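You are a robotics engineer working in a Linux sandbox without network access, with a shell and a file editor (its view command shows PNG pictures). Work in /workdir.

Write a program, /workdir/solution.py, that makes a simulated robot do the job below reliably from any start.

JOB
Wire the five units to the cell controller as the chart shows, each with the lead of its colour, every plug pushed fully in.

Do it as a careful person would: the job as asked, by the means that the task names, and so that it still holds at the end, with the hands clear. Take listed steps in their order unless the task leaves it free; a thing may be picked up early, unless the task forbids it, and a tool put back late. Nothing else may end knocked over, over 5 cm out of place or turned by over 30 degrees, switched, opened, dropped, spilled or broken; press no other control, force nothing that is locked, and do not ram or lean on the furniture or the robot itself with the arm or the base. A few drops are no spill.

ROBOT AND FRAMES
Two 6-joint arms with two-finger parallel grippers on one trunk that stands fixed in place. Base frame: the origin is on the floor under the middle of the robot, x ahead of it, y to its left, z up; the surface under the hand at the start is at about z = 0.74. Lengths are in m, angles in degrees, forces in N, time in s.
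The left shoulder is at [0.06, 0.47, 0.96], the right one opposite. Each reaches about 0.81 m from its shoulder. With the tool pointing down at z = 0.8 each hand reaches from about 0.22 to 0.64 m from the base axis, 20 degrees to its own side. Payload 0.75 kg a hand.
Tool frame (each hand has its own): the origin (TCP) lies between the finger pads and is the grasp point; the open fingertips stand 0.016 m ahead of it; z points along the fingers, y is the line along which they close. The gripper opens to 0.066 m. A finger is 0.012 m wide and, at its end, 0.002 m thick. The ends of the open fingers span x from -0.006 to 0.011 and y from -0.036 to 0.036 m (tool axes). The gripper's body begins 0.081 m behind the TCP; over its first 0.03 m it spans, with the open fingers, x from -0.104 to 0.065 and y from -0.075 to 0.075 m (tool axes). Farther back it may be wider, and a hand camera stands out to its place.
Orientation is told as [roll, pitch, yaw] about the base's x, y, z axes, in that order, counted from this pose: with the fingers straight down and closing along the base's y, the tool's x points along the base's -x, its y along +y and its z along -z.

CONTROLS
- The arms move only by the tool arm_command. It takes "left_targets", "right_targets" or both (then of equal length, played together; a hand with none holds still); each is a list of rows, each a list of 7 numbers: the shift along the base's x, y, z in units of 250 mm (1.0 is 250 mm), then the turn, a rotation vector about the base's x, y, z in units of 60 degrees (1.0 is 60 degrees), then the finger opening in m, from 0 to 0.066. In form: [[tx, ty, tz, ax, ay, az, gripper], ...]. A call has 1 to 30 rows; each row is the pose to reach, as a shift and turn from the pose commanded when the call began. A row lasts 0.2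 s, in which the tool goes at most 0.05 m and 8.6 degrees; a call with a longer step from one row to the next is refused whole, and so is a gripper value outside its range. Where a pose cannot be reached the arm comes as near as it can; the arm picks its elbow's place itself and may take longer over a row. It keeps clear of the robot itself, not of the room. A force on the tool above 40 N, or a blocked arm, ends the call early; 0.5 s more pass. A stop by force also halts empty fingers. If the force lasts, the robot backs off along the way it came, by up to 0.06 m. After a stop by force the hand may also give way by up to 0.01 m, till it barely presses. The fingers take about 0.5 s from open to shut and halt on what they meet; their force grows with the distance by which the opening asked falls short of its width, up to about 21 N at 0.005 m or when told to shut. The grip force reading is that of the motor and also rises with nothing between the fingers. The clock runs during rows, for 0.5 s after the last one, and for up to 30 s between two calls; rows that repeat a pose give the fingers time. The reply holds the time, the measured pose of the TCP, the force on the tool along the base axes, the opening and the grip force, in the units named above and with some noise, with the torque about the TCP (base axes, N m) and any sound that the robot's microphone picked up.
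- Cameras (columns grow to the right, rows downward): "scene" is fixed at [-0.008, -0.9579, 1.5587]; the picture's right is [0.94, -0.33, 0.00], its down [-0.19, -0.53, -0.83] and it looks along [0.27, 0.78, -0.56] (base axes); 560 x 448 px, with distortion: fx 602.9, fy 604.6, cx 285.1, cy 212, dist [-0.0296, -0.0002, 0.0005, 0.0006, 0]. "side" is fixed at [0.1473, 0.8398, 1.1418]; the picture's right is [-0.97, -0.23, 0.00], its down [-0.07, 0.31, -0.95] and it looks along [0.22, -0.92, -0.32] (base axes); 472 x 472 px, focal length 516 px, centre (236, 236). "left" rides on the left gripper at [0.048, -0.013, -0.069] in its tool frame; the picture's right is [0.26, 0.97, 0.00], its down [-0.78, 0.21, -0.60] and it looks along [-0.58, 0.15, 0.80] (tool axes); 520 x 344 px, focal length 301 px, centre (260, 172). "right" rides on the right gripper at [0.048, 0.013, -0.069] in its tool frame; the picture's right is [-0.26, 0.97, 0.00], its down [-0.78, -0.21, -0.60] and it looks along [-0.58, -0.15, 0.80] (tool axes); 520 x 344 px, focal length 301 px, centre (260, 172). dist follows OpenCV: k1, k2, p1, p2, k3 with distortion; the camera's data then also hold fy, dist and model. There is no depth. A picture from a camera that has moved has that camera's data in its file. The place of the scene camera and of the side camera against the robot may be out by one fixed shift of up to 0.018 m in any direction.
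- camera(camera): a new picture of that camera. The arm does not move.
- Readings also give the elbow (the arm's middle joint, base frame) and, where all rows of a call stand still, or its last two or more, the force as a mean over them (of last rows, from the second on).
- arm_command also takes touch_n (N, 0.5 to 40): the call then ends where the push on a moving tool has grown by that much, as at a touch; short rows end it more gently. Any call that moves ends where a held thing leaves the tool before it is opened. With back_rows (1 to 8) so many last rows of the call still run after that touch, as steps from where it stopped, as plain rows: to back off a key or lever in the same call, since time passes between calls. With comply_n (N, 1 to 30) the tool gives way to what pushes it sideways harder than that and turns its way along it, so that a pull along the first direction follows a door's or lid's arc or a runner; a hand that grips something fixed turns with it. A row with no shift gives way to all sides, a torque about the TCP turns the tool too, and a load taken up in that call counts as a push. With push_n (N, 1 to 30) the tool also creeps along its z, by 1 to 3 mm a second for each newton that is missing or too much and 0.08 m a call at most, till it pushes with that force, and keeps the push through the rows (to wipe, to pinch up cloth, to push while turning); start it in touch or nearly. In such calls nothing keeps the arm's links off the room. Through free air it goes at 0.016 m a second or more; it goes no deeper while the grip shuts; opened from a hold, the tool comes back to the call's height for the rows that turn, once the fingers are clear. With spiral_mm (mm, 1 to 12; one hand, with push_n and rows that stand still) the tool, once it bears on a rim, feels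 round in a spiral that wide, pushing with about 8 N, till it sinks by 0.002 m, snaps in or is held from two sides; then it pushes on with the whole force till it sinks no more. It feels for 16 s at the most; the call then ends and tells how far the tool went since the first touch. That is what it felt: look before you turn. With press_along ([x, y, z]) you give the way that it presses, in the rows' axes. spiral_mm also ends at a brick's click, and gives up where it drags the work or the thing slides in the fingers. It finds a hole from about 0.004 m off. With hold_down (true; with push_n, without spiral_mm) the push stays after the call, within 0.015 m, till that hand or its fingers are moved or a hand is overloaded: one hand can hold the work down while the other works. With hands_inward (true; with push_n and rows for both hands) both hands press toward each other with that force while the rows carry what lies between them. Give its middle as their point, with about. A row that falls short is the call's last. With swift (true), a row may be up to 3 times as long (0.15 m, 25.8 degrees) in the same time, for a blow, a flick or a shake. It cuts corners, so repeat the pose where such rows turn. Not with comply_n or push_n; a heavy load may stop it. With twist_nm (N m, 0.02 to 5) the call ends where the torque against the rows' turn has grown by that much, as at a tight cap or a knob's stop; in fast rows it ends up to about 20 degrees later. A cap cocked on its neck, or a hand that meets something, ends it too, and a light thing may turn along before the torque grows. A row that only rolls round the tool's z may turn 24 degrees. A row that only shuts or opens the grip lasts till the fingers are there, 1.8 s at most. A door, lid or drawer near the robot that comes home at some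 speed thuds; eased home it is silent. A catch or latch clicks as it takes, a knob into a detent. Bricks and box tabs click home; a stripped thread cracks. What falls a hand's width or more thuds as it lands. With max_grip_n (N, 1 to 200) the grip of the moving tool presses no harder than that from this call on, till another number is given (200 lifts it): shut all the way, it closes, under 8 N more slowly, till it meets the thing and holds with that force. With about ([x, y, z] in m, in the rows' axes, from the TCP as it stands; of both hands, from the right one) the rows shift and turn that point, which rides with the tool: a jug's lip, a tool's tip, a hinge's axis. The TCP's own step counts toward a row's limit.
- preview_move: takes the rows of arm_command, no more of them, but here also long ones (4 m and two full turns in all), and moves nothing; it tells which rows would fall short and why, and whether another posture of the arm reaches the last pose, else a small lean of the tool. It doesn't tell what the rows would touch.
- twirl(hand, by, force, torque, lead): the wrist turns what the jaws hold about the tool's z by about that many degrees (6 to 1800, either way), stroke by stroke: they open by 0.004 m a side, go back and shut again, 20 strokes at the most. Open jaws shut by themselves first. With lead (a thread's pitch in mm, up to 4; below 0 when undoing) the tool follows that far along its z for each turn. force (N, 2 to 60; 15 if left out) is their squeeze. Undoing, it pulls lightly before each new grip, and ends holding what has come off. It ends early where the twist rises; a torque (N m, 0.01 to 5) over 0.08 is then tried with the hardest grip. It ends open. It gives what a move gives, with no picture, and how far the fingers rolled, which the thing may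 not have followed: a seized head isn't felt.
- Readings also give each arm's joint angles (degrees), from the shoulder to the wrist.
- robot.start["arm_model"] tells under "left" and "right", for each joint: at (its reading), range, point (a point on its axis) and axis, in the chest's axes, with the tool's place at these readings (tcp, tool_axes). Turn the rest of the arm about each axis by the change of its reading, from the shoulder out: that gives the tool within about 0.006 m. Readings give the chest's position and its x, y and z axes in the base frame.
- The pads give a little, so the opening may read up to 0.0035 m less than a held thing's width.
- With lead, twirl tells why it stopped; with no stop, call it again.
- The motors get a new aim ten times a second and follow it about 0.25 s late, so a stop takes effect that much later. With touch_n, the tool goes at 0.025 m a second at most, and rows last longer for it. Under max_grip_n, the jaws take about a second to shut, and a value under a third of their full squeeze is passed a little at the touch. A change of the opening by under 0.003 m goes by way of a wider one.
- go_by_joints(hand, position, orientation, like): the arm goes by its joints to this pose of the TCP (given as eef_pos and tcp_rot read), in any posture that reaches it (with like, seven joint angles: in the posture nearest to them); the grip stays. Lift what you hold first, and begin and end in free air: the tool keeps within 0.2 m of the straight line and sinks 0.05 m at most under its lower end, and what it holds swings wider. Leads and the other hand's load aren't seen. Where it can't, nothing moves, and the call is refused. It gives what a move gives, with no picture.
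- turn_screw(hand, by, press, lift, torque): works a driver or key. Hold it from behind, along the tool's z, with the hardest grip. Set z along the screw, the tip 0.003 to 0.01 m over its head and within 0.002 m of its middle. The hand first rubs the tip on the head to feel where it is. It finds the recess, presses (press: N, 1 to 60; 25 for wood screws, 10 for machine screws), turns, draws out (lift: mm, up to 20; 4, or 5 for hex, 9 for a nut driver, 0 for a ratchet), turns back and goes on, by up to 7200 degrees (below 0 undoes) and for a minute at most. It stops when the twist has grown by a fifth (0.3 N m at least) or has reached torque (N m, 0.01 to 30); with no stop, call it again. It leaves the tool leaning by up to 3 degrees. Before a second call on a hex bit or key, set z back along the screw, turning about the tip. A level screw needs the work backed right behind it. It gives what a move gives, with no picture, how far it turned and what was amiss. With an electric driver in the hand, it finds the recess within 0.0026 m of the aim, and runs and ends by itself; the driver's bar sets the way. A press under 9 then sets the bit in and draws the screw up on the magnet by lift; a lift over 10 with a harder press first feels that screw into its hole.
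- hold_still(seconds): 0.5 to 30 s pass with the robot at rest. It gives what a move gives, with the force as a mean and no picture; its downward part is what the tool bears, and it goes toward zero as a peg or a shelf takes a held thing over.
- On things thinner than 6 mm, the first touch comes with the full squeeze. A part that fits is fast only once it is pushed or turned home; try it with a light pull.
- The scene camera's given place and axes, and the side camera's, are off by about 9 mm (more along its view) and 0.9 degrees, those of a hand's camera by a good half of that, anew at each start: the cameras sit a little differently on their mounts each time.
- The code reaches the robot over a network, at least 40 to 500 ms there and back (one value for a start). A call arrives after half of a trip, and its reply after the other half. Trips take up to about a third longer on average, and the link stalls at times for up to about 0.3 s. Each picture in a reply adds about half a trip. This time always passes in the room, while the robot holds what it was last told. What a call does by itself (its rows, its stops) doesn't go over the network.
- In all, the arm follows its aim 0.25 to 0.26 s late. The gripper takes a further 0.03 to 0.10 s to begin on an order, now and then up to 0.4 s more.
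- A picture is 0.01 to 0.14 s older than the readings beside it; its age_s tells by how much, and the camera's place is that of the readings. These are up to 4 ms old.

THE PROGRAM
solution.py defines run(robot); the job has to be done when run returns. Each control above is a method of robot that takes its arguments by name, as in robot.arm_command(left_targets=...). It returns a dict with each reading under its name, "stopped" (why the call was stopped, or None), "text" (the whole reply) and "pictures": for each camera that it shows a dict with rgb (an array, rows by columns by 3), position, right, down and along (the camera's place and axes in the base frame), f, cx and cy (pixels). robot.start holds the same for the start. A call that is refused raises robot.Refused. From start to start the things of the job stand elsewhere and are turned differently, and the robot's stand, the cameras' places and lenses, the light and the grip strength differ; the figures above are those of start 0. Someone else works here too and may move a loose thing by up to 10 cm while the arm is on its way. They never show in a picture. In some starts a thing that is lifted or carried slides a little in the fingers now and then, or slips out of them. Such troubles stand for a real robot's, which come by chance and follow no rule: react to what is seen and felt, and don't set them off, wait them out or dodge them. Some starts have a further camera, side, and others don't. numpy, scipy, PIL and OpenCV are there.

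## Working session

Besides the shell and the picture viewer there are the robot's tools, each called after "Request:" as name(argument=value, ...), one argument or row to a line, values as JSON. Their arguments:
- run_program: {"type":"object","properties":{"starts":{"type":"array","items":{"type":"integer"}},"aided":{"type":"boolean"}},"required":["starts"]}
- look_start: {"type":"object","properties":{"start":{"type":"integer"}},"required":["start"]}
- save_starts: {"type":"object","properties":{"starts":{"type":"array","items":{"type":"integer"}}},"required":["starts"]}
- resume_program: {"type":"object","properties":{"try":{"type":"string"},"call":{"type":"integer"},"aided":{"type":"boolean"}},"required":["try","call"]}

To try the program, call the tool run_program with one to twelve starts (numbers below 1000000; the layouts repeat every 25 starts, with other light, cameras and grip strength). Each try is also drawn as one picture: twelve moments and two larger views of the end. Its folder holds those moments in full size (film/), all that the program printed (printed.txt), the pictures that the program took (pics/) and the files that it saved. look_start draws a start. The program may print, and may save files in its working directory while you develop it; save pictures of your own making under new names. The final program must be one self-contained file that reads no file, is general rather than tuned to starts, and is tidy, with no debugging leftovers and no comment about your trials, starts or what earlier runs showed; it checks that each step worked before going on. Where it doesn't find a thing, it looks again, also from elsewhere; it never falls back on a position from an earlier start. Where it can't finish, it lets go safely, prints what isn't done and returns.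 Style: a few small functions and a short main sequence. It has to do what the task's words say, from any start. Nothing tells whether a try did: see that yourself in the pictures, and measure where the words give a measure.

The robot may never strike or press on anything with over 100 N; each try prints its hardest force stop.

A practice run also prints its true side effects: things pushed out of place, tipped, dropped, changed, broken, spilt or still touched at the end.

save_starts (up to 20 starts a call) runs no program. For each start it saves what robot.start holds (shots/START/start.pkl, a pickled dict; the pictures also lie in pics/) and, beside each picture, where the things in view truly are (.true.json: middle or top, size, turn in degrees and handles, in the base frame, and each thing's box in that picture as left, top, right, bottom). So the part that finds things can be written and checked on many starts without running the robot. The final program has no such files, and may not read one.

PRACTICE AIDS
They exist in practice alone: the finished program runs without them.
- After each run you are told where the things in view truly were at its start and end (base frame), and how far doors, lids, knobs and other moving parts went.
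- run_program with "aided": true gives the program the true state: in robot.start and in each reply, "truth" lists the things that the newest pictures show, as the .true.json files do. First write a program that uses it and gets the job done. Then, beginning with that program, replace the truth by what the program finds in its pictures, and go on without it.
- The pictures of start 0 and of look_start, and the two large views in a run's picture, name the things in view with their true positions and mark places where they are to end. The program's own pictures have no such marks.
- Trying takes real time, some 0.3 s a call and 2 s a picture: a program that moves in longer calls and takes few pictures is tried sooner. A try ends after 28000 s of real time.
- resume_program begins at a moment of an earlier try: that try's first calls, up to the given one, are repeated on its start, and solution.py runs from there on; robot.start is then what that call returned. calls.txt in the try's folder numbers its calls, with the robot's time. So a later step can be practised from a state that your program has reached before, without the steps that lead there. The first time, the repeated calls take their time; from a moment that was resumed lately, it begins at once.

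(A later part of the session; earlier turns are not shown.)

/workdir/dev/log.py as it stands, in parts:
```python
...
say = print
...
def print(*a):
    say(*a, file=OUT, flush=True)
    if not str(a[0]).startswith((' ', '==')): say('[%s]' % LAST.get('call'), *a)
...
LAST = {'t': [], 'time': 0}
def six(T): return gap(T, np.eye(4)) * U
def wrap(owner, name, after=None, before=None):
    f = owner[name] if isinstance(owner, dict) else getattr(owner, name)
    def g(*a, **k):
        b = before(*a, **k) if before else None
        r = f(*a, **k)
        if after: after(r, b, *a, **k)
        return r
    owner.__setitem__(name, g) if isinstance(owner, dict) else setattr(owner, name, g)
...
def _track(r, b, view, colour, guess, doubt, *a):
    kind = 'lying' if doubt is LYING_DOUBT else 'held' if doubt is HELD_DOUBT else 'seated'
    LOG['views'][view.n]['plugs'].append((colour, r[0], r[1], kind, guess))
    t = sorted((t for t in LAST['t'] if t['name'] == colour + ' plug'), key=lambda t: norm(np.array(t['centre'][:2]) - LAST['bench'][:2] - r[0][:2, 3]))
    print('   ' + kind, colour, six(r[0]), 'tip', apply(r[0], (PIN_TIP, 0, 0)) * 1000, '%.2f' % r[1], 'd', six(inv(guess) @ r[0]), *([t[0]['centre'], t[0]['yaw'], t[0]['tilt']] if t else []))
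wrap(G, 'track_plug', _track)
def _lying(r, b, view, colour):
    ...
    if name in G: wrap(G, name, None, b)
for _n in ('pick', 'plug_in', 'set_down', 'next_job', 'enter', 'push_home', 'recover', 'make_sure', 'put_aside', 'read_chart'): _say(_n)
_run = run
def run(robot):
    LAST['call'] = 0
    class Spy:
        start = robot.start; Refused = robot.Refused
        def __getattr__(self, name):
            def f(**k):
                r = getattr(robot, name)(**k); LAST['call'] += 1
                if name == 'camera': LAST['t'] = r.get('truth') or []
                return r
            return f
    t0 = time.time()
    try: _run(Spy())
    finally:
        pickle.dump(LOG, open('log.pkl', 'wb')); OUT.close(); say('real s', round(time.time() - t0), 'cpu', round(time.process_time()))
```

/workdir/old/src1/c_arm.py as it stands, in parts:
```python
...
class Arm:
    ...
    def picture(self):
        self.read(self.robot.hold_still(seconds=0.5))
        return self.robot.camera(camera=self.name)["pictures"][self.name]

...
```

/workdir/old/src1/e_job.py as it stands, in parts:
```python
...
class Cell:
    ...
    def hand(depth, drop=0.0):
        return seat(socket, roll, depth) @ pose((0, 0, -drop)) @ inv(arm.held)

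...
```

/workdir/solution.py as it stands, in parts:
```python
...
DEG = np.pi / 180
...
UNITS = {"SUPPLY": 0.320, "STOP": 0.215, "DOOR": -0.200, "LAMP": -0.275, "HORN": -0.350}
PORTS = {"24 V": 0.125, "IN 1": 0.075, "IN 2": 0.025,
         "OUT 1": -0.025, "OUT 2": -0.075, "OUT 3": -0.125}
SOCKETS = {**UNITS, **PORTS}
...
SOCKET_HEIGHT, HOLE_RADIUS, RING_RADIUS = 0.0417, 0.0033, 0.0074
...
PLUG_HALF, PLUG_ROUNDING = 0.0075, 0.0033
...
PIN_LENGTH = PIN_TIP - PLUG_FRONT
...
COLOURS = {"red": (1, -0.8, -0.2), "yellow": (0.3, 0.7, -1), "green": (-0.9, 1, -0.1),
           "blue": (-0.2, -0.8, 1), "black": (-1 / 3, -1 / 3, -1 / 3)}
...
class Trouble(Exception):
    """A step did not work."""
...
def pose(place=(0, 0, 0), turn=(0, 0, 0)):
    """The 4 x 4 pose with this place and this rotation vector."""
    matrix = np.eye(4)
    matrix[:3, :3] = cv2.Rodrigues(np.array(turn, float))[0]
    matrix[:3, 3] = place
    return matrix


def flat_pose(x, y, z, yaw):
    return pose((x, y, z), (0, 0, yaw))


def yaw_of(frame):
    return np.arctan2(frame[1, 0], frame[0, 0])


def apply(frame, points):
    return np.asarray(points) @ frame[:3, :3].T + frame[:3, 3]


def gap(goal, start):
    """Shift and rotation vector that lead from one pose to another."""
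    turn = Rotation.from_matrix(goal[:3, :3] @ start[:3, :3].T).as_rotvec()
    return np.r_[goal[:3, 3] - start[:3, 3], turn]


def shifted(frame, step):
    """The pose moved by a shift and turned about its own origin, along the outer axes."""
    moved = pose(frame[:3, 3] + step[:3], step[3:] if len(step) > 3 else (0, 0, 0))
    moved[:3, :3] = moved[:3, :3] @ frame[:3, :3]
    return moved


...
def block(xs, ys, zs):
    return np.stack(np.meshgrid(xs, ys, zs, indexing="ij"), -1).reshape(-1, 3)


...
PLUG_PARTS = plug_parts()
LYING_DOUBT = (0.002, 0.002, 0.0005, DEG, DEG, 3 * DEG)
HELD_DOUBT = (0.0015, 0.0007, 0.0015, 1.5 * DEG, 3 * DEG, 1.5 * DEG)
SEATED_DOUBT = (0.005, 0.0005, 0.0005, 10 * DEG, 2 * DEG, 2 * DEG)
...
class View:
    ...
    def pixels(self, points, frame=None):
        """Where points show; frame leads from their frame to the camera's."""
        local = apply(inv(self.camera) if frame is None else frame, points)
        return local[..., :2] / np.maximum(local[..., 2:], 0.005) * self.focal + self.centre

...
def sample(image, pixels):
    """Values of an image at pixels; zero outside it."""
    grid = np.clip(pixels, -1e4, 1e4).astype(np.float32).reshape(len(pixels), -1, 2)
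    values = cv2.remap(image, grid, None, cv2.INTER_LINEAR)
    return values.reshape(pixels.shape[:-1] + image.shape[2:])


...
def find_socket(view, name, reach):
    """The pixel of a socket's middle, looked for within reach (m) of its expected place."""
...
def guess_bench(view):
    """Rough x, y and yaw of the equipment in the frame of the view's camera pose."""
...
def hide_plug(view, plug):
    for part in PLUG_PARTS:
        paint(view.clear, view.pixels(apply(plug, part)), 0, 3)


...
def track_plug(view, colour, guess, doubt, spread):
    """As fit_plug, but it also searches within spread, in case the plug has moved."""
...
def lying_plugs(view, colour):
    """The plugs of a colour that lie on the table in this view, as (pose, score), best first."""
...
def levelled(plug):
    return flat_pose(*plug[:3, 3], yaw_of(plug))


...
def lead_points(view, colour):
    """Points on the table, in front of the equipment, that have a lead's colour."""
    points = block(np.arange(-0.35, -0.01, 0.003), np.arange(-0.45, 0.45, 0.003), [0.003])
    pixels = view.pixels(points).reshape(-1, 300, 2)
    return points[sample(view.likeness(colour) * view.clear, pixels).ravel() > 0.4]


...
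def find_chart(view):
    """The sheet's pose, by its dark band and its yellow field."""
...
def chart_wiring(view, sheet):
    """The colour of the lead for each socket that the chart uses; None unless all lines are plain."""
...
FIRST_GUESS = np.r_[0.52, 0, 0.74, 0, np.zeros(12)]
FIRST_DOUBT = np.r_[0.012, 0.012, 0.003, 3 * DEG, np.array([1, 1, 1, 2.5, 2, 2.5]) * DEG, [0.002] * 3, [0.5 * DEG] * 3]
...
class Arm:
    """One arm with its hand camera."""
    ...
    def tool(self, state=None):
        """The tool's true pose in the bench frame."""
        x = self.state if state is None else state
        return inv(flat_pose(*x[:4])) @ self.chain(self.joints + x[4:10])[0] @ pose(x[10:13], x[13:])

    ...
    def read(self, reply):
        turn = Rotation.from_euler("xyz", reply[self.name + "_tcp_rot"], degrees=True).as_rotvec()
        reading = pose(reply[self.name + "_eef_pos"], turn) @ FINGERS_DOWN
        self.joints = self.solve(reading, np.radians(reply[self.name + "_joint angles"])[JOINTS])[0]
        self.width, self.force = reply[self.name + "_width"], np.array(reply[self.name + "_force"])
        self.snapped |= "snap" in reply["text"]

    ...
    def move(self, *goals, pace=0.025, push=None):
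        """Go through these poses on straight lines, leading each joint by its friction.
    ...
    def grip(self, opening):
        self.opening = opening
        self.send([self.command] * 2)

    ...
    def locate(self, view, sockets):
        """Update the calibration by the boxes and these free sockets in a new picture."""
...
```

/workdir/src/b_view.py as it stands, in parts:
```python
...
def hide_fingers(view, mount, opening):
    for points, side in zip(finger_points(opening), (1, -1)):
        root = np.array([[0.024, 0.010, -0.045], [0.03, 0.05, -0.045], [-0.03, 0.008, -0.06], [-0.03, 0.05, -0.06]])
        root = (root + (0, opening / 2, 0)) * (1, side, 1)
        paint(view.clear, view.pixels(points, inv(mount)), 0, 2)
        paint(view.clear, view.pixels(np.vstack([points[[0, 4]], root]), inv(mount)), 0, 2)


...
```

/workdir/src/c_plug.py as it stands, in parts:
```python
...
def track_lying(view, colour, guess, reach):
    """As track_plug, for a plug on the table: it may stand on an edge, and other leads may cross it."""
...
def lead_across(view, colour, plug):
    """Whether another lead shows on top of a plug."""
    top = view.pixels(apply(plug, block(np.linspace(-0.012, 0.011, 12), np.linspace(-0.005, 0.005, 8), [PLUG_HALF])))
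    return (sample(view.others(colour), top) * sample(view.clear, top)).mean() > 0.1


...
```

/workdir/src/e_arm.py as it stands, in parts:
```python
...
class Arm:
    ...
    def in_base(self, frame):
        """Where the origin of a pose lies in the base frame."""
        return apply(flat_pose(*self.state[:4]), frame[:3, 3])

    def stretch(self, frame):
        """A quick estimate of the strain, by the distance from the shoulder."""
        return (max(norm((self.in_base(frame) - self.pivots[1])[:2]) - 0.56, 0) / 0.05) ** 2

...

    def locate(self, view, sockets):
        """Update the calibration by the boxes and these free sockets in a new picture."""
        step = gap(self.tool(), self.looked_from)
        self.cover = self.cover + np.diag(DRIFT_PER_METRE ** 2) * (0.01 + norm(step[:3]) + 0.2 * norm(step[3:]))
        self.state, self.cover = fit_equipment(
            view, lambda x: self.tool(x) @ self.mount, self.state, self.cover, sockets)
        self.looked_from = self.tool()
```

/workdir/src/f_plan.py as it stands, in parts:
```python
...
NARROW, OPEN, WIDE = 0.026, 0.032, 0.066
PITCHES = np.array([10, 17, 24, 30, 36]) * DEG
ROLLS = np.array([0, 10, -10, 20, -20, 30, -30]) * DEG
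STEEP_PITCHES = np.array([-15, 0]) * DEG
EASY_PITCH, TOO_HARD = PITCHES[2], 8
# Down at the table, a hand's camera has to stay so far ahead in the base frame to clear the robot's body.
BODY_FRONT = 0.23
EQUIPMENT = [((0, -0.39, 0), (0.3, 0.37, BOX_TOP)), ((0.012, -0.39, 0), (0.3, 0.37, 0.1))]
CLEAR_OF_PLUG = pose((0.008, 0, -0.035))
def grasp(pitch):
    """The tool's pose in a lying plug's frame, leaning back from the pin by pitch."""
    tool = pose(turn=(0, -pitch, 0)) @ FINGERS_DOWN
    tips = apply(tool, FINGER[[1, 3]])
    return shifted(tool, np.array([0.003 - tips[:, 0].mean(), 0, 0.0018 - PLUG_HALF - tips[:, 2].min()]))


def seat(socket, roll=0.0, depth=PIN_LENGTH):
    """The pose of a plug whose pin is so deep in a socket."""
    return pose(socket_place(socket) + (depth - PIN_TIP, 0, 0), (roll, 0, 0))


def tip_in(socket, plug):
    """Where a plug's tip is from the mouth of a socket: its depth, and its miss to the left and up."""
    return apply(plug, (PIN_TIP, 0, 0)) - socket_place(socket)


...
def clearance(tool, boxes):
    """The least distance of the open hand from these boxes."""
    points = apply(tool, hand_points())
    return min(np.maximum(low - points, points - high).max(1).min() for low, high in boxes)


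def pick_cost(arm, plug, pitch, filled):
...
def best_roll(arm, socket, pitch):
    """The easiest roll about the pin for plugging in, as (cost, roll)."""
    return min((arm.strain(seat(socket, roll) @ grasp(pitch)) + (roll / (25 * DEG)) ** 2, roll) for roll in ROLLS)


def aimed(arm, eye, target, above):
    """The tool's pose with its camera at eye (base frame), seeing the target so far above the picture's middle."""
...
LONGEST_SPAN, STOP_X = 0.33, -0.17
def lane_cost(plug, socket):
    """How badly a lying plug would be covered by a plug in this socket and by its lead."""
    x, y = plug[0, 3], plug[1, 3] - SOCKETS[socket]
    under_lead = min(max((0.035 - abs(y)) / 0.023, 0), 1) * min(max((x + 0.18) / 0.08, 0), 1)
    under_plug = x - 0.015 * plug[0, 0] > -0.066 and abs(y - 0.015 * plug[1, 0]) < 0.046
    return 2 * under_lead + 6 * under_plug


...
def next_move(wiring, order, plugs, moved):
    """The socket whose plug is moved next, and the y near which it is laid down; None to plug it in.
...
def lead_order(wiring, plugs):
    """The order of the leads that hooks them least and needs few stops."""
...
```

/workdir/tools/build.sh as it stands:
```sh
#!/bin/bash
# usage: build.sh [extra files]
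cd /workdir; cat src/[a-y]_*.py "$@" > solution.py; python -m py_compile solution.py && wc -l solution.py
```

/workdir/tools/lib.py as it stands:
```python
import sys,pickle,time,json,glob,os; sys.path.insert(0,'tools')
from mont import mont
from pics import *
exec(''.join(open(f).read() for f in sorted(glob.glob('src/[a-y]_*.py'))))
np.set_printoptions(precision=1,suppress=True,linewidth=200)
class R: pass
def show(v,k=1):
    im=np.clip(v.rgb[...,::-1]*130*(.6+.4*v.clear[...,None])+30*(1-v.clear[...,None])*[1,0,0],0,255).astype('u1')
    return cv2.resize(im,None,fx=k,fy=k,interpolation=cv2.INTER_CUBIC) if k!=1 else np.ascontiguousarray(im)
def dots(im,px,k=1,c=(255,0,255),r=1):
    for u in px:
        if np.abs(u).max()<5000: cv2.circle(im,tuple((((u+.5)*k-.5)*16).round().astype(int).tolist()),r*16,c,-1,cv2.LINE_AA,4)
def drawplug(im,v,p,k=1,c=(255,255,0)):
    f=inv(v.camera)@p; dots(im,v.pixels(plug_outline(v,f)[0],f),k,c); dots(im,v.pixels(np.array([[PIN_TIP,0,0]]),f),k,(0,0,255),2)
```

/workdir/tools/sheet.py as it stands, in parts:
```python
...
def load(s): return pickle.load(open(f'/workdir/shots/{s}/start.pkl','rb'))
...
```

```bash
cd /workdir; python - <<'EOF'
def sub(f,a,b):
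    s=open(f).read(); assert s.count(a)==1,(f,a,s.count(a)); open(f,'w').write(s.replace(a,b))
sub('src/f_plan.py','PITCHES = np.array([10, 17, 24, 30, 36]) * DEG','PITCHES = np.array([17, 24, 30, 36]) * DEG')
sub('src/f_plan.py','STEEP_PITCHES = np.array([-15, 0]) * DEG','STEEP_PITCHES = np.array([-10, 0, 10]) * DEG')
sub('src/f_plan.py','PITCHES[2], 8','24 * DEG, 8')
EOF
cat > src/g_job.py <<'EOF'


# ---------------------------------------------------------------- looking

# Places of the left hand's camera in the base frame; the right hand's are opposite.
HIGH_EYE, FRONT_EYE, CHART_EYE = (0.28, 0.25, 1.13), (0.28, 0.17, 1.0), (0.26, 0.12, 1.12)
SWEEP = [(-0.09, y) for y in (0.2, -0.2, 0.05, -0.33, 0.33, -0.05)]
SWEEP += [(x, y) for x in (-0.22, -0.03) for y in (0.08, -0.08, 0.3, -0.3)]
SOCKET_VIEWS = (0.27, 0.075, -0.075, -0.275)


class Loose:
    """A plug that was seen lying on the table."""

    def __init__(self, colour, plug, score, fresh=True):
        self.colour, self.plug, self.score, self.fresh = colour, plug, score, fresh


class Cell:
    """The two arms, what the chart asks for, and where the plugs and leads are."""

    def __init__(self, robot):
        self.sounds = []
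        self.arms = [Arm(robot, name, self.sounds) for name in ("left", "right")]
        self.wiring, self.order, self.ways = {}, None, {}
        self.loose, self.leads = [], []
        # For each socket: its plug's pose, how it was brought in, and its depth if it may not be home.
        self.filled, self.used, self.doubtful = {}, {}, {}
        # A socket is listed each time its plug was put aside, and each time a step with it failed.
        self.moved, self.failed = [], []

    def empty(self, colour=None):
        """The sockets that still want a plug, from left to right."""
        sockets = [name for name in self.wiring if name not in self.filled and colour in (None, self.wiring[name])]
        return sorted(sockets, key=lambda name: -SOCKETS[name])

    def not_home(self):
        """How many plugs sit loosely in their sockets: each snaps as it goes home and pops as it comes out."""
        return len(self.filled) - self.sounds.count("snap") + self.sounds.count("pop")

    def ends(self):
        """The loose plug for each empty socket; a lead's left plug goes to its left socket."""
        items = sorted(self.loose, key=lambda item: -item.plug[1, 3])
        return {socket: item for colour in COLOURS
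                for socket, item in zip(self.empty(colour), [item for item in items if item.colour == colour])}

    def nearer_arm(self, y):
        return self.arms[0 if y + self.arms[0].state[1] > 0 else 1]

    def look(self, arm):
        """A picture from an arm's camera, which also updates that arm's calibration."""
        view = arm.view()
        clear = view.clear.copy()
        for plug in self.filled.values():
            hide_plug(view, plug)
        arm.locate(view, [name for name in SOCKETS if name not in self.filled])
        view.clear = clear
        return view

    def ways_into(self, socket):
        """Each arm and grasp that can plug this socket, as (cost, arm, pitch, roll)."""
        if socket not in self.ways:
            ways = [(*best_roll(arm, socket, pitch), arm, pitch) for arm in self.arms for pitch in PITCHES]
            self.ways[socket] = [(cost, arm, pitch, roll) for cost, roll, arm, pitch in ways if cost < np.inf]
        return self.ways[socket]

    def best_way(self, plug, socket):
        """The easiest way to bring a lying plug straight into a socket."""
        ways = [(cost + pick_cost(arm, plug, pitch, self.filled), arm, pitch, roll)
                for cost, arm, pitch, roll in self.ways_into(socket)]
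        return min(ways, key=lambda way: way[0])


def travel(arm, goal, last=(0, 0, 0)):
    """Go to a pose by way of the free room in front of the equipment, ending with the given step."""
    ends = [arm.tool(), shifted(goal, -np.array(last))]
    ways = [shifted(end, (min(-0.075 - end[0, 3], 0), 0, max(0.085 - end[2, 3], 0))) for end in ends]
    if not arm.move(*ways, ends[1], goal, pace=0.04):
        raise Trouble("the arm was stopped on its way")


def look_from(arm, eye, target, above):
    arm.opening = WIDE
    travel(arm, aimed(arm, eye, np.array(target), above))


def raise_arm(arm):
    """Bring an arm high up on its own side, unless it is there."""
    if norm(arm.in_base(arm.tool() @ arm.mount) * (1, arm.side, 1) - HIGH_EYE) > 0.04:
        look_from(arm, HIGH_EYE, (-0.09, 0.2 * arm.side, 0), 14 * DEG)


def make_room(cell, arm):
    raise_arm(cell.arms[arm is cell.arms[0]])


def find_equipment(arm):
    """Calibrate an arm from a view of the sockets, trying several places near a rough guess."""
    for y in (0.1, 0.22, 0.02):
        arm.state, arm.cover = FIRST_GUESS.copy(), np.diag(FIRST_DOUBT ** 2)
        look_from(arm, FRONT_EYE, (0, y * arm.side, SOCKET_HEIGHT), 17 * DEG)
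        view = arm.view()
        x, y, yaw = guess_bench(view)
        for dx, dy in block([0, 0.025, -0.025], [0, 0.025, -0.025, 0.05, -0.05], [0])[:, :2]:
            arm.state = FIRST_GUESS + np.r_[x + dx, y + dy, 0, yaw, np.zeros(12)]
            arm.cover, arm.looked_from = np.diag(FIRST_DOUBT ** 2), arm.tool()
            arm.locate(view, SOCKETS)
            seen = [name for name in SOCKETS if find_socket(view, name, 0.001) is not None]
            if len(seen) >= 5 and set(seen) & set(UNITS) and set(seen) & set(PORTS):
                return
    raise Trouble("the equipment was not found")


def read_chart(cell):
    """Look at the chart, with either hand and turning to its middle, till all its lines are plain."""
    target = (0.2, -cell.arms[0].state[1], 0.13)
    for arm in cell.arms[::-1] * 3:
        make_room(cell, arm)
        look_from(arm, CHART_EYE, target, 17 * DEG)
        view = arm.view()
        sheet = find_chart(view)
        wiring = chart_wiring(view, sheet)
        if wiring:
            return wiring
        target = apply(sheet, (0, 0, 0.145))
    raise Trouble("the chart could not be read")


def note_plugs(cell, view):
    """Keep the loose plugs and the leads that a picture shows."""
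    def trust(item):
        shows = sample(view.clear, view.pixels(apply(item.plug, PLUG_PARTS[0]))).min() > 0.99
        return item.score + (0.15 if item.fresh else -0.4 * shows)

    for colour in COLOURS:
        cell.leads.append((colour, lead_points(view, colour)))
        known = [item for item in cell.loose if item.colour == colour]
        cell.loose = [item for item in cell.loose if item.colour != colour]
        for plug, score in lying_plugs(view, colour) if cell.empty(colour) else []:
            same = [item for item in known if norm(gap(item.plug, plug)[:3]) < 0.02]
            if not any(item.fresh and item.score > score for item in same):
                known = [item for item in known if item not in same] + [Loose(colour, plug, score)]
        cell.loose += sorted(known, key=trust, reverse=True)[:len(cell.empty(colour))]


def look_over(cell, x, y):
    arm = cell.nearer_arm(y)
    make_room(cell, arm)
    look_from(arm, HIGH_EYE, (x, y, 0), 14 * DEG)
    note_plugs(cell, cell.look(arm))


def next_job(cell):
    """Look over the table till the plug that is to be moved next has just been seen."""
    sweep, cell.leads = list(SWEEP), []
    for item in cell.loose:
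        item.fresh = False
    for _ in range(2 * len(SWEEP)):
        if len(cell.loose) < len(cell.empty()) and sweep:
            look_over(cell, *sweep.pop(0))
            continue
        ends = cell.ends()
        if not ends:
            break
        least = min(cell.failed.count(name) // 4 for name in ends)
        plugs = {name: item.plug for name, item in ends.items() if cell.failed.count(name) // 4 == least}
        cell.order = cell.order or lead_order(cell.wiring, plugs)
        socket, stop = next_move(cell.wiring, cell.order, plugs, cell.moved)
        if ends[socket].fresh:
            return ends[socket], socket, stop
        cell.loose.remove(ends[socket])
        look_over(cell, *plugs[socket][:2, 3])
    raise Trouble("no loose plug was found")


def see_lying(cell, arm, colour, plug, reach):
    """Measure a lying plug anew, from close by."""
    plug, fit = track_lying(cell.look(arm), colour, plug, reach)
    if fit < 0.52:
        raise Trouble(f"the {colour} plug is not where it was")
    return levelled(plug)


def see_held(cell, arm, colour):
    """Measure how the plug sits in the fingers; gives the picture."""
    if not 0.012 < arm.width < 0.0158:
        raise Trouble(f"the {colour} plug is not held")
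    view = cell.look(arm)
    view.clear[:] = 1
    plug, fit = track_plug(view, colour, arm.tool() @ arm.held, HELD_DOUBT, (0.005, 0, 0.005, 0, 15 * DEG, 0))
    if fit < 0.45:
        raise Trouble(f"the {colour} plug sits badly in the fingers")
    arm.held = inv(arm.tool()) @ plug
    return view


def see_seated(cell, view, socket):
    """How deep a socket's plug is in; None, and the socket is noted as empty, if it has none."""
    if find_socket(view, socket, 0.004) is not None:
        del cell.filled[socket]
        cell.doubtful.pop(socket, None)
        return None
    guess = seat(socket, cell.used[socket][2])
    plug, fit = track_plug(view, cell.wiring[socket], guess, SEATED_DOUBT, (0.008, 0, 0, 30 * DEG, 0, 0))
    return np.clip(tip_in(socket, plug)[0], 0.002, PIN_LENGTH) if fit > 0.5 else 0.007


def check_sockets(cell):
    """Look at every plugged socket, to find those whose plug has come out or stands out."""
    for y in SOCKET_VIEWS:
        sockets = [name for name in cell.filled if y == min(SOCKET_VIEWS, key=lambda at: abs(at - SOCKETS[name]))]
        if sockets:
            arm = cell.nearer_arm(y)
            make_room(cell, arm)
            look_from(arm, FRONT_EYE, (0, y, SOCKET_HEIGHT), 17 * DEG)
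            view = cell.look(arm)
            depths = {name: see_seated(cell, view, name) for name in sockets}
            cell.doubtful.update({name: depth for name, depth in depths.items() if depth is not None})


# ---------------------------------------------------------------- handling

# For one attempt after the other: where the shut fingers come down over a plug, and where they then grip it.
GRASPS = [((0, 0, 0.017), (0, 0, 0)), ((0, 0.004, 0.015), (0, 0, 0.0035)),
          ((0, -0.004, 0.015), (-0.006, 0, 0.003)), ((0, 0, 0.014), (0.002, 0, 0.0035))]
AIM_SHIFTS = [(0, 0), (0, 0.0012), (0, -0.0012), (0.0012, 0), (-0.0012, 0), (0, 0.0024)]
PUSHES = [(0.008, 6), (0.010, 9), (0.0115, 12), (0.0125, 15), (0.0135, 17)]
MOST_STEPS = 50


def move_plug(arm, *plugs, **how):
    """Carry the held plug through these poses."""
    return arm.move(*[plug @ inv(arm.held) for plug in plugs], **how)


def close_on(arm, plug, hand):
    """Come down on a plug and shut the fingers, which line it up between them."""
    for height in (0.006, 0.0, 0.0):
        if height or norm(gap(hand, arm.tool())[:3]) > 0.0018:
            arm.move(shifted(hand, (0, 0, height)), pace=0.006)
    held = inv(arm.tool()) @ plug
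    arm.held = pose(held[:3, 3] * (1, 0, 1), (0, np.arctan2(-held[2, 0], held[0, 0]), 0))
    arm.grip(0.0)


def let_go(arm, opening=NARROW):
    arm.move(arm.tool(), push=0)
    arm.grip(opening)
    arm.held = None
    arm.move(arm.tool() @ CLEAR_OF_PLUG, pace=0.012)


def pick(cell, arm, item, pitch, attempt):
    """Take a lying plug up, and no other lead with it.

    The fingers come down shut and open just over the plug, which parts the leads
    above it, and the plug is drawn back from under those on its pin before it is lifted.
    """
    over, shift = GRASPS[attempt % len(GRASPS)]
    make_room(cell, arm)
    cell.loose.remove(item)
    arm.opening = OPEN
    travel(arm, item.plug @ grasp(pitch) @ pose((0.012, 0, -0.055)), (0, 0, -0.015))
    plug = see_lying(cell, arm, item.colour, item.plug, 0.012)
    arm.grip(0.001)
    arm.move(plug @ pose(over) @ grasp(pitch), pace=0.01)
    arm.grip(OPEN)
    plug = see_lying(cell, arm, item.colour, plug, 0.006)
    close_on(arm, plug, plug @ pose(shift) @ grasp(pitch))
    if not 0.012 < arm.width < 0.0158:
        let_go(arm, OPEN)
        raise Trouble(f"the {item.colour} plug could not be gripped")
    move_plug(arm, plug @ pose((-0.016, 0, 0.002)), plug @ pose((-0.016, 0, 0.035)), pace=0.012)
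    if lead_across(see_held(cell, arm, item.colour), item.colour, arm.tool() @ arm.held):
        lay_down(cell, arm, item.colour, plug @ pose((0, 0.012 * (-1) ** attempt, 0)))
        raise Trouble(f"another lead was caught with the {item.colour} plug")


def lay_down(cell, arm, colour, spot):
    """Lower the held plug onto the table and let go."""
    for height in (0.008, 0.0005):
        move_plug(arm, shifted(spot, (0, 0, height)), pace=0.008)
    let_go(arm)
    cell.loose.append(Loose(colour, spot, 0.5, fresh=False))


def set_down(cell, arm, colour, spot):
    """Carry the held plug to a spot on the table and lay it down."""
    travel(arm, shifted(spot, (0, 0, 0.03)) @ inv(arm.held), (0, 0, -0.015))
    see_held(cell, arm, colour)
    lay_down(cell, arm, colour, spot)


def free_spot(cell, arm, item, pitch, socket, y):
    """A free place near y that this arm reaches and from which the plug can be brought into the socket."""
    plugs = [other.plug for other in cell.loose if other is not item]
    taken = np.vstack([points for colour, points in cell.leads if colour != item.colour]
                      + [apply(plug, PLUG_PARTS[0]) for plug in plugs])
    fences = [plug[1, 3] for plug in plugs] + [SOCKETS[name] for name in cell.empty(item.colour) if name != socket]
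    taker = min(cell.ways_into(socket), key=lambda way: way[0])[1]

    def rough_cost(spot):
        x, to = spot[:2, 3]
        room = (abs(apply(inv(spot), taken)[:, :2]) - (0.028, 0.018)).max(1).min(initial=1)
        return ((max(0.012 - room, 0) / 0.008) ** 2 + arm.stretch(spot) + taker.stretch(spot)
                + sum(lane_cost(spot, name) for name in cell.wiring if name != socket)
                + 3 * sum(min(y, to) < fence < max(y, to) for fence in fences)
                + ((to - y) / 0.05) ** 2 + ((x - item.plug[0, 3]) / 0.15) ** 2 + (yaw_of(spot) / (40 * DEG)) ** 2)

    grid = block(np.arange(-0.21, -0.08, 0.02), y + np.arange(-0.14, 0.145, 0.014), np.radians([-25, 0, 25]))
    spots = [flat_pose(x, to, PLUG_HALF, yaw) for x, to, yaw in grid]
    spots = sorted((spot for spot in spots if arm.in_base(spot)[0] > BODY_FRONT + 0.09), key=rough_cost)[:16]
    return min(spots, key=lambda spot: rough_cost(spot) + pick_cost(arm, spot, pitch, cell.filled)
               + cell.best_way(spot, socket)[0])


def put_aside(cell, item, socket, y):
    """Move a plug to a free place near y."""
    goal = flat_pose(STOP_X, y, PLUG_HALF, 0)
    ways = [(pick_cost(arm, item.plug, pitch, cell.filled) + arm.stretch(goal), arm, pitch)
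            for arm in cell.arms for pitch in (*PITCHES, *STEEP_PITCHES)]
    cost, arm, pitch = min(ways, key=lambda way: way[0])
    if cost == np.inf:
        raise Trouble(f"the {item.colour} plug is out of reach")
    if abs(y - item.plug[1, 3]) > 0.08:
        make_room(cell, arm)
        look_from(arm, HIGH_EYE, goal[:3, 3], 14 * DEG)
        view = cell.look(arm)
        cell.leads += [(colour, lead_points(view, colour)) for colour in COLOURS]
    spot = free_spot(cell, arm, item, pitch, socket, y)
    pick(cell, arm, item, pitch, cell.failed.count(socket))
    set_down(cell, arm, item.colour, spot)
    cell.moved.append(socket)


def enter(cell, arm, socket, roll, aim):
    """Line the held plug up by sight and feel for the hole; True if the pin went in."""
    def step(depth, above=0.0, push=None):
        plug = shifted(seat(socket, roll, depth), (0, aim[0], aim[1] + above))
        move_plug(arm, plug, pace=0.006 if push is None else 0.002, push=push)
        return tip_in(socket, arm.tool() @ arm.held)

    colour = cell.wiring[socket]
    step(-0.018, 0.003)
    see_held(cell, arm, colour)
    step(-0.011, 0.0015)
    step(-0.006, 0.0005)
    see_held(cell, arm, colour)
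    if norm(step(-0.002)[1:] - aim) < 0.0012:
        step(0.005, push=3)
        see_held(cell, arm, colour)
        if tip_in(socket, arm.tool() @ arm.held)[0] > 0.0026:
            return True
    step(-0.012)
    step(-0.028, 0.005)
    return False


def push_home(cell, arm, socket, roll, before):
    """Push harder step by step till a snap more than before is heard, then one step more, and let go."""
    for goal, push in PUSHES:
        snapped = cell.sounds.count("snap") > before
        if snapped and norm(arm.force) > 27:
            break
        if not move_plug(arm, seat(socket, roll, goal), pace=0.002, push=push) or snapped:
            break
    let_go(arm)
    if cell.sounds.count("snap") > before:
        cell.doubtful.pop(socket, None)


def plug_in(cell, arm, socket, pitch, roll):
    """Bring the held plug before its socket, into it and home; False if it is still in the hand."""
    travel(arm, shifted(seat(socket, roll, -0.04), (0, 0, 0.008)) @ inv(arm.held), (0.015, 0, -0.008))
    see_held(cell, arm, cell.wiring[socket])
    before = cell.sounds.count("snap")
    if clearance(seat(socket, roll) @ inv(arm.held), EQUIPMENT) < 0:
        return False
    if not any(enter(cell, arm, socket, roll, aim) for aim in AIM_SHIFTS):
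        return False
    cell.filled[socket], cell.used[socket], cell.doubtful[socket] = seat(socket, roll), (arm, pitch, roll), 0.0
    push_home(cell, arm, socket, roll, before)
    return True


def push_again(cell):
    """Grip the plug that most likely stands out, and push it home."""
    socket = min(cell.doubtful, key=cell.doubtful.get)
    cell.doubtful[socket] += 0.004
    if cell.doubtful[socket] > 0.015:
        del cell.doubtful[socket]
    arm, pitch, roll = cell.used[socket]
    make_room(cell, arm)
    arm.opening = NARROW
    travel(arm, seat(socket, roll) @ grasp(pitch) @ CLEAR_OF_PLUG, (0.008, 0, -0.012))
    depth = see_seated(cell, cell.look(arm), socket)
    if depth is not None:
        close_on(arm, seat(socket, roll, depth), seat(socket, roll, depth) @ grasp(pitch))
        push_home(cell, arm, socket, roll, cell.sounds.count("snap"))


def wire_one(cell):
    """Take one loose plug into its socket, or a step toward that."""
    item, socket, stop = next_job(cell)
    cost, arm, pitch, roll = cell.best_way(item.plug, socket)
    try:
        if stop is not None or cost > TOO_HARD:
            put_aside(cell, item, socket, (item.plug[1, 3] + SOCKETS[socket]) / 2 if stop is None else stop)
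            return
        pick(cell, arm, item, pitch, cell.failed.count(socket))
        if not plug_in(cell, arm, socket, pitch, roll):
            set_down(cell, arm, item.colour, free_spot(cell, arm, item, pitch, socket, SOCKETS[socket]))
            raise Trouble(f"the {item.colour} plug did not go into {socket}")
    except Trouble:
        cell.failed.append(socket)
        raise


def recover(cell):
    """Lay down what a hand still holds, and open it."""
    for arm in cell.arms:
        if arm.held is not None and arm.width > 0.008:
            plug = shifted(arm.tool() @ arm.held, (-0.02, 0, 0))
            spot = flat_pose(min(plug[0, 3], -0.1), plug[1, 3], PLUG_HALF, yaw_of(plug))
            move_plug(arm, plug, shifted(spot, (0, 0, 0.035)), shifted(spot, (0, 0, 0.002)), pace=0.008)
        if arm.held is not None:
            let_go(arm, OPEN)


def wire_all(cell):
    """Plug one socket after the other; look at them all after any pop, and at the end."""
    pops_checked, all_checked = 0, False
    for _ in range(MOST_STEPS):
        if cell.not_home() <= 0:
            cell.doubtful = {}
        try:
            if cell.sounds.count("pop") > pops_checked or not (cell.doubtful or cell.empty() or all_checked):
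                pops_checked = cell.sounds.count("pop")
                check_sockets(cell)
                all_checked = not cell.empty()
            elif cell.doubtful:
                push_again(cell)
            elif cell.empty():
                wire_one(cell)
            else:
                break
        except (Trouble, cell.arms[0].robot.Refused) as trouble:
            print("Trying again:", trouble)
            recover(cell)
    if cell.empty() or cell.not_home() > 0:
        raise Trouble(f"empty sockets: {', '.join(cell.empty()) or 'none'}; plugs not heard home: {cell.not_home()}")


def run(robot):
    cell = Cell(robot)
    try:
        for arm in cell.arms:
            make_room(cell, arm)
            find_equipment(arm)
        cell.wiring = read_chart(cell)
        wire_all(cell)
    except Trouble as trouble:
        print("Not done:", trouble)
    for arm in cell.arms:
        raise_arm(arm)
EOF
python - <<'EOF'
def sub(f,a,b):
    s=open(f).read(); assert s.count(a)==1,(f,a,s.count(a)); open(f,'w').write(s.replace(a,b))
sub('/workdir/dev/log.py',"'make_sure', 'put_aside', 'read_chart'","'push_again', 'check_sockets', 'put_aside', 'read_chart'")
sub('/workdir/dev/log.py',"wrap(G, 'track_plug', _track)","""def _tl(r, b, view, colour, guess, reach):
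    LAST['quiet'] = False; _track(r, b, view, colour, guess, LYING_DOUBT)
wrap(G, 'track_plug', lambda *a: None if LAST.get('quiet') else _track(*a))
wrap(G, 'track_lying', _tl, lambda *a: LAST.update(quiet=True))
wrap(G, 'lead_order', lambda r, b, *a: print('== order', r))
wrap(G, 'next_job', lambda r, b, cell: print('== job', r[1], r[2], 'loose', *['%s(%d %d %d)' % (i.colour[:3], *six(i.plug)[[0, 1, 5]]) for i in cell.loose]))
wrap(G, 'check_sockets', lambda r, b, cell: print('CHECKED', cell.not_home(), cell.empty(), {k: round(float(v) * 1000, 1) for k, v in cell.doubtful.items()}))""")
sub('/workdir/dev/log.py',"if name == 'camera': LAST['t'] = r.get('truth') or []","""if name == 'camera':
                    LAST['t'] = r.get('truth') or []
                    if r.get('heard'): print('SOUND in camera', r['heard'])""")
sub('/workdir/dev/log.py',"say('real s'","say('sim s', round(LAST['time']), 'calls', LAST['call'], 'real s'")
EOF
tools/build.sh dev/log.py; python -m pyflakes solution.py 2>/dev/null | head
```

```text
1445 solution.py
```

```bash
cd /workdir; python - <<'EOF'
def sub(f,a,b):
    s=open(f).read(); assert s.count(a)==1,(f,a,s.count(a)); open(f,'w').write(s.replace(a,b))
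g='src/g_job.py'
sub(g,'''        clear = view.clear.copy()
''','')
sub(g,'''        view.clear = clear
''','')
sub(g,'''            view = cell.look(arm)
            depths =''','''            view = arm.show_plugs(cell.look(arm))
            depths =''')
sub(g,'see_seated(cell, cell.look(arm), socket)','see_seated(cell, arm.show_plugs(cell.look(arm)), socket)')
sub(g,'lead_across(see_held(cell, arm, item.colour), item','lead_across(arm.show_plugs(see_held(cell, arm, item.colour)), item')
sub('src/e_arm.py','''    def locate(self, view, sockets):''','''    def show_plugs(self, view):
        """The same picture with only the fingers marked as not clear."""
        view.clear[:] = 1
        hide_fingers(view, self.mount, self.width)
        return view

    def locate(self, view, sockets):''')
EOF
tools/build.sh dev/log.py; python - <<'EOF'
exec(open('tools/lib.py').read())
LAY=pickle.load(open('view/lay.pkl','rb'))
W={'SUPPLY':'red','24 V':'red','STOP':'yellow','IN 2':'yellow','DOOR':'blue','IN 1':'blue','LAMP':'green','OUT 3':'green','HORN':'black','OUT 1':'black'}
L=lambda c:{'black':'K'}.get(c,c[0].upper())
r=R(); r.start=pickle.load(open('shots/0/start.pkl','rb'))
for s in (0,6,11,15,17,9):
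    cell=Cell(r); cell.wiring=W
    for a in cell.arms: a.state[:2]=LAY[s][0]
    cell.loose=[Loose(c,p,1) for c,p in LAY[s][1]]
    out=[]; t0=time.time()
    while cell.empty() and len(out)<25:
        ends=cell.ends(); plugs={k:i.plug for k,i in ends.items()}
        cell.order=cell.order or lead_order(W,plugs)
        k,stop=next_move(W,cell.order,plugs,cell.moved); item=ends[k]
        nm=L(W[k])+('1' if SOCKETS[k]>min(SOCKETS[q] for q in W if W[q]==W[k]) else '2')
        cost,arm,pitch,roll=cell.best_way(item.plug,k)
        cell.leads=[(i.colour,apply(i.plug,block(np.arange(-.17,0,.005),[0],[0]))) for i in cell.loose]+[(W[q],block(np.arange(-.2,0,.005),[SOCKETS[q]],[0])) for q in cell.filled]
        if stop is None and cost<=TOO_HARD:
            out.append('%s:%s%d/%.1f'%(nm,arm.name[0],round(pitch/DEG),cost)); cell.loose.remove(item); cell.filled[k]=seat(k); continue
        y=(item.plug[1,3]+SOCKETS[k])/2 if stop is None else stop
        goal=flat_pose(STOP_X,y,PLUG_HALF,0)
        c2,arm,pitch=min([(pick_cost(a,item.plug,p,cell.filled)+a.stretch(goal),a,p) for a in cell.arms for p in (*PITCHES,*STEEP_PITCHES)],key=lambda w:w[0])
        spot=free_spot(cell,arm,item,pitch,k,y)
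        out.append('%s:%s%d%s(%d,%d>%d,%d,%d)/%.1f,%.1f'%(nm,arm.name[0],round(pitch/DEG),'!' if stop is None else '',*item.plug[:2,3]*1000,*spot[:2,3]*1000,round(yaw_of(spot)/DEG),c2,pick_cost(arm,spot,pitch,cell.filled)))
        item.plug=spot; cell.moved.append(k)
    print(s,(LAY[s][0]*1000).round(),'%.0fs'%(time.time()-t0),' '.join(out),flush=True)
EOF
```

```text
1449 solution.py
0 [495.  31.] 22s R2:l24/0.0 K2:r30(-40,-40>-150,-26,0)/0.2,0.2 K1:l24/0.2 Y1:r24(-25,-98>-170,43,25)/2.8,0.4 Y2:r30/1.3 Y1:l24/0.1 G2:r17/1.1 G1:r30/4.2 K2:r24/0.2 B2:l17(-30,262>-170,1,0)/0.8,0.2 B1:l17/1.4 B2:r17/0.2 R1:l24/0.3
6 [545.  80.] 18s R2:l24/0.0 Y1:l24/0.2 K2:l30(-45,-47>-190,-47,0)/0.2,0.2 K1:l24/0.2 Y2:l24/0.2 G1:r30/0.4 G2:r24/0.0 K2:r24/0.1 B2:l10(-127,255>-190,-54,0)/1.2,0.9 B1:l17/3.0 B2:r24/0.0 R1:l17/0.2
11 [ 545. -123.] 17s R2:l30/0.9 K2:r24(-79,-21>-90,-70,0)/0.0,0.1 K1:r24/0.0 Y1:r24(-30,-127>-190,85,0)/0.0,0.0 Y2:r17/0.4 Y1:l24/0.1 G2:r17/2.9 G1:r17/2.3 K2:r17/0.2 B2:l17(-138,258>-210,71,-25)/4.1,0.2 B1:l17/4.9 B2:r24/0.2 R1:l30/1.4
15 [ 495. -118.] 20s K2:r24(-69,35>-90,-56,0)/0.0,0.1 K1:r30/0.4 R2:l24/0.2 Y1:r24(-38,-89>-150,85,0)/0.1,0.0 Y2:r17/0.3 R1:l24(-57,211>-90,183,0)/0.0,0.0 B2:l24(-29,248>-170,220,25)/0.0,0.0 Y1:l24/0.0 G2:r17/1.2 G1:r24/0.2 K2:r17/0.5 B2:r24(-170,220>-150,1,0)/1.4,0.0 B1:l24/1.2 B2:r17/0.2 R1:l24/0.0
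17 [545.  83.] 20s R2:l17/0.8 K2:l36(-32,-42>-210,-84,-25)/1.3,0.9 K1:l24/0.2 Y1:l24(-90,-89>-190,85,0)/0.1,0.1 Y2:l36/0.9 R1:l17(-58,212>-90,170,0)/0.7,0.3 Y1:l17/0.2 G2:r24/0.0 G1:r24/0.3 K2:r24/0.0 B2:l17(-52,305>-190,-54,0)/0.9,0.2 R1:l17/0.3 B1:l17/1.4 B2:r24/0.0
9 [495.  82.] 14s K1:l24/0.0 R2:l17/0.5 Y1:l24(-75,-103>-170,85,0)/0.1,0.1 Y2:l36/2.7 Y1:l17/0.2 G1:r24/0.1 G2:r24/0.1 K2:r24/0.2 B2:l17(-69,266>-150,-54,0)/0.5,0.2 B1:l17/1.8 B2:r24/0.0 R1:l17/1.3
```

Request:
run_program(
  starts=[0,5,6,15],
  aided=true,
)

```text
start 0: the program ran to its end; ended at 681 s after 392 calls; force stops 0; side effects: none; picture: runs/015_start0/film.png
truly, at the start (base frame, m): blue lead middle [0.335, 0.336, 0.743]; blue plug middle [0.468, 0.364, 0.747], turned -93.0 degrees; blue plug middle [0.464, 0.294, 0.747], turned -93.0 degrees; red lead middle [0.285, 0.129, 0.743]; red plug middle [0.397, 0.206, 0.747], turned -70.0 degrees; red plug middle [0.421, 0.14, 0.747], turned -70.0 degrees; black lead middle [0.319, 0.011, 0.743]; black plug middle [0.446, 0.06, 0.747], turned -83.0 degrees; black plug middle [0.454, -0.009, 0.747], turned -88.0 degrees; yellow lead middle [0.334, -0.071, 0.743]; yellow plug middle [0.47, -0.067, 0.747], turned -102.0 degrees; yellow plug middle [0.454, -0.135, 0.747], turned -103.0 degrees; green lead middle [0.319, -0.281, 0.743]; green plug middle [0.441, -0.22, 0.747], turned -79.0 degrees; green plug middle [0.455, -0.289, 0.747], turned -79.0 degrees; wiring chart middle [0.722, -0.021, 0.873], turned -94.0 degrees
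truly, at the end (base frame, m): blue lead middle [0.365, -0.027, 0.757]; blue plug middle [0.48, 0.105, 0.781], turned -90.0 degrees; blue plug middle [0.48, -0.17, 0.781], turned -90.0 degrees; red lead middle [0.355, 0.244, 0.756]; red plug middle [0.48, 0.35, 0.781], turned -91.0 degrees; red plug middle [0.48, 0.155, 0.781], turned -90.0 degrees; black lead middle [0.38, -0.166, 0.758]; black plug middle [0.481, 0.005, 0.781], turned -90.0 degrees; black plug middle [0.481, -0.32, 0.782], turned -90.0 degrees; yellow lead middle [0.356, 0.167, 0.756]; yellow plug middle [0.48, 0.245, 0.781], turned -90.0 degrees; yellow plug middle [0.48, 0.055, 0.781], turned -90.0 degrees; green lead middle [0.355, -0.186, 0.752]; green plug middle [0.48, -0.095, 0.781], turned -90.0 degrees; green plug middle [0.479, -0.245, 0.781], turned -90.0 degrees
[391] CHECKED 0 [] {'STOP': 8.9, 'SUPPLY': 9.3, '24 V': 9.5, 'IN 2': 9.7, 'IN 1': 9.6, 'OUT 1': 9.4, 'OUT 3': 9.7, 'LAMP': 7.9, 'HORN': 10.0, 'DOOR': 9.6}
sim s 681 calls 392 real s 1125 cpu 125

start 5: the program ran to its end; ended at 705 s after 393 calls; force stops 0; side effects: none; picture: runs/015_start5/film.png
truly, at the start (base frame, m): blue lead middle [0.316, 0.312, 0.743]; blue plug middle [0.447, 0.276, 0.747], turned -120.0 degrees; blue plug middle [0.412, 0.216, 0.747], turned -120.0 degrees; red lead middle [0.334, 0.035, 0.744]; red plug middle [0.467, 0.07, 0.747], turned -92.0 degrees; red plug middle [0.465, 0.0, 0.747], turned -93.0 degrees; black lead middle [0.344, -0.042, 0.743]; black plug middle [0.475, -0.081, 0.747], turned -120.0 degrees; black plug middle [0.438, -0.141, 0.747], turned -121.0 degrees; yellow lead middle [0.369, -0.185, 0.743]; yellow plug middle [0.508, -0.169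, 0.747], turned -94.0 degrees; yellow plug middle [0.491, -0.239, 0.747], turned -94.0 degrees; green lead middle [0.388, -0.306, 0.743]; green plug middle [0.523, -0.325, 0.747], turned -111.0 degrees; green plug middle [0.496, -0.39, 0.747], turned -113.0 degrees
truly, at the end (base frame, m): blue lead middle [0.414, -0.131, 0.758]; blue plug middle [0.53, 0.005, 0.782], turned -90.0 degrees; blue plug middle [0.531, -0.27, 0.781], turned -90.0 degrees; red lead middle [0.407, 0.14, 0.755]; red plug middle [0.531, 0.25, 0.782], turned -90.0 degrees; red plug middle [0.531, 0.055, 0.782], turned -90.0 degrees; black lead middle [0.425, -0.257, 0.759]; black plug middle [0.531, -0.095, 0.782], turned -89.0 degrees; black plug middle [0.531, -0.42, 0.781], turned -90.0 degrees; yellow lead middle [0.433, 0.11, 0.761]; yellow plug middle [0.53, 0.146, 0.782], turned -92.0 degrees; yellow plug middle [0.53, -0.044, 0.781], turned -92.0 degrees; green lead middle [0.403, -0.264, 0.754]; green plug middle [0.53, -0.195, 0.781], turned -89.0 degrees; green plug middle [0.531, -0.345, 0.781], turned -90.0 degrees
[392] CHECKED 0 [] {'STOP': 9.7, 'SUPPLY': 10.0, '24 V': 10.0, 'IN 2': 10.0, 'IN 1': 9.1, 'OUT 1': 9.8, 'OUT 3': 9.4, 'LAMP': 10.0, 'HORN': 10.0, 'DOOR': 10.0}
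sim s 704 calls 393 real s 1171 cpu 129

start 6: the program ran to its end; ended at 645 s after 380 calls; force stops 0; side effects: none; picture: runs/015_start6/film.png
truly, at the start (base frame, m): blue lead middle [0.3, 0.402, 0.743]; blue plug middle [0.436, 0.403, 0.747], turned -105.0 degrees; blue plug middle [0.418, 0.335, 0.747], turned -105.0 degrees; red lead middle [0.365, 0.149, 0.743]; red plug middle [0.461, 0.245, 0.747], turned -59.0 degrees; red plug middle [0.496, 0.187, 0.747], turned -64.0 degrees; black lead middle [0.373, 0.082, 0.744]; black plug middle [0.507, 0.102, 0.747], turned -98.0 degrees; black plug middle [0.5, 0.032, 0.747], turned -96.0 degrees; yellow lead middle [0.3, 0.03, 0.744]; yellow plug middle [0.427, 0.073, 0.747], turned -85.0 degrees; yellow plug middle [0.436, 0.004, 0.747], turned -87.0 degrees; green lead middle [0.383, -0.087, 0.743]; green plug middle [0.519, -0.078, 0.747], turned -101.0 degrees; green plug middle [0.506, -0.146, 0.747], turned -101.0 degrees
truly, at the end (base frame, m): blue lead middle [0.415, 0.025, 0.758]; blue plug middle [0.531, 0.155, 0.782], turned -90.0 degrees; blue plug middle [0.531, -0.12, 0.782], turned -90.0 degrees; red lead middle [0.406, 0.288, 0.756]; red plug middle [0.53, 0.4, 0.781], turned -90.0 degrees; red plug middle [0.53, 0.205, 0.782], turned -90.0 degrees; black lead middle [0.436, -0.086, 0.762]; black plug middle [0.53, 0.055, 0.782], turned -90.0 degrees; black plug middle [0.531, -0.27, 0.782], turned -89.0 degrees; yellow lead middle [0.421, 0.163, 0.758]; yellow plug middle [0.53, 0.295, 0.782], turned -90.0 degrees; yellow plug middle [0.531, 0.105, 0.782], turned -90.0 degrees; green lead middle [0.404, -0.11, 0.754]; green plug middle [0.531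, -0.045, 0.781], turned -90.0 degrees; green plug middle [0.53, -0.195, 0.781], turned -90.0 degrees
[379] CHECKED 0 [] {'STOP': 9.4, 'SUPPLY': 10.0, '24 V': 10.0, 'IN 2': 10.0, 'IN 1': 10.0, 'OUT 1': 9.7, 'OUT 3': 9.8, 'LAMP': 10.0, 'HORN': 10.0, 'DOOR': 10.0}
sim s 645 calls 380 real s 1104 cpu 120

start 15: the program ran to its end; ended at 688 s after 434 calls; force stops 0; side effects: none; picture: runs/015_start15/film.png
truly, at the start (base frame, m): blue lead middle [0.335, 0.169, 0.743]; blue plug middle [0.467, 0.2, 0.747], turned -92.0 degrees; blue plug middle [0.465, 0.13, 0.747], turned -92.0 degrees; red lead middle [0.305, 0.055, 0.743]; red plug middle [0.437, 0.093, 0.747], turned -88.0 degrees; red plug middle [0.438, 0.023, 0.747], turned -91.0 degrees; black lead middle [0.306, -0.02, 0.743]; black plug middle [0.442, -0.015, 0.747], turned -103.0 degrees; black plug middle [0.426, -0.083, 0.747], turned -104.0 degrees; yellow lead middle [0.322, -0.236, 0.743]; yellow plug middle [0.456, -0.208, 0.747], turned -94.0 degrees; yellow plug middle [0.45, -0.277, 0.747], turned -99.0 degrees; green lead middle [0.298, -0.293, 0.744]; green plug middle [0.427, -0.332, 0.747], turned -121.0 degrees; green plug middle [0.393, -0.393, 0.747], turned -121.0 degrees; wiring chart middle [0.709, -0.045, 0.873], turned -78.0 degrees
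truly, at the end (base frame, m): blue lead middle [0.365, -0.181, 0.758]; blue plug middle [0.481, -0.045, 0.782], turned -90.0 degrees; blue plug middle [0.48, -0.32, 0.781], turned -90.0 degrees; red lead middle [0.426, 0.022, 0.771]; red plug middle [0.481, 0.2, 0.782], turned -89.0 degrees; red plug middle [0.48, 0.005, 0.781], turned -88.0 degrees; black lead middle [0.414, -0.266, 0.77]; black plug middle [0.481, -0.145, 0.782], turned -91.0 degrees; black plug middle [0.48, -0.469, 0.781], turned -93.0 degrees; yellow lead middle [0.355, -0.01, 0.755]; yellow plug middle [0.48, 0.095, 0.781], turned -90.0 degrees; yellow plug middle [0.48, -0.095, 0.781], turned -90.0 degrees; green lead middle [0.353, -0.328, 0.754]; green plug middle [0.48, -0.245, 0.781], turned -90.0 degrees; green plug middle [0.48, -0.395, 0.781], turned -90.0 degrees
[433] CHECKED 0 [] {'STOP': 9.8, 'SUPPLY': 10.0, '24 V': 9.7, 'IN 2': 9.3, 'IN 1': 10.0, 'OUT 1': 10.0, 'OUT 3': 9.3, 'LAMP': 9.7, 'HORN': 10.0, 'DOOR': 9.8}
sim s 688 calls 434 real s 1249 cpu 141
```

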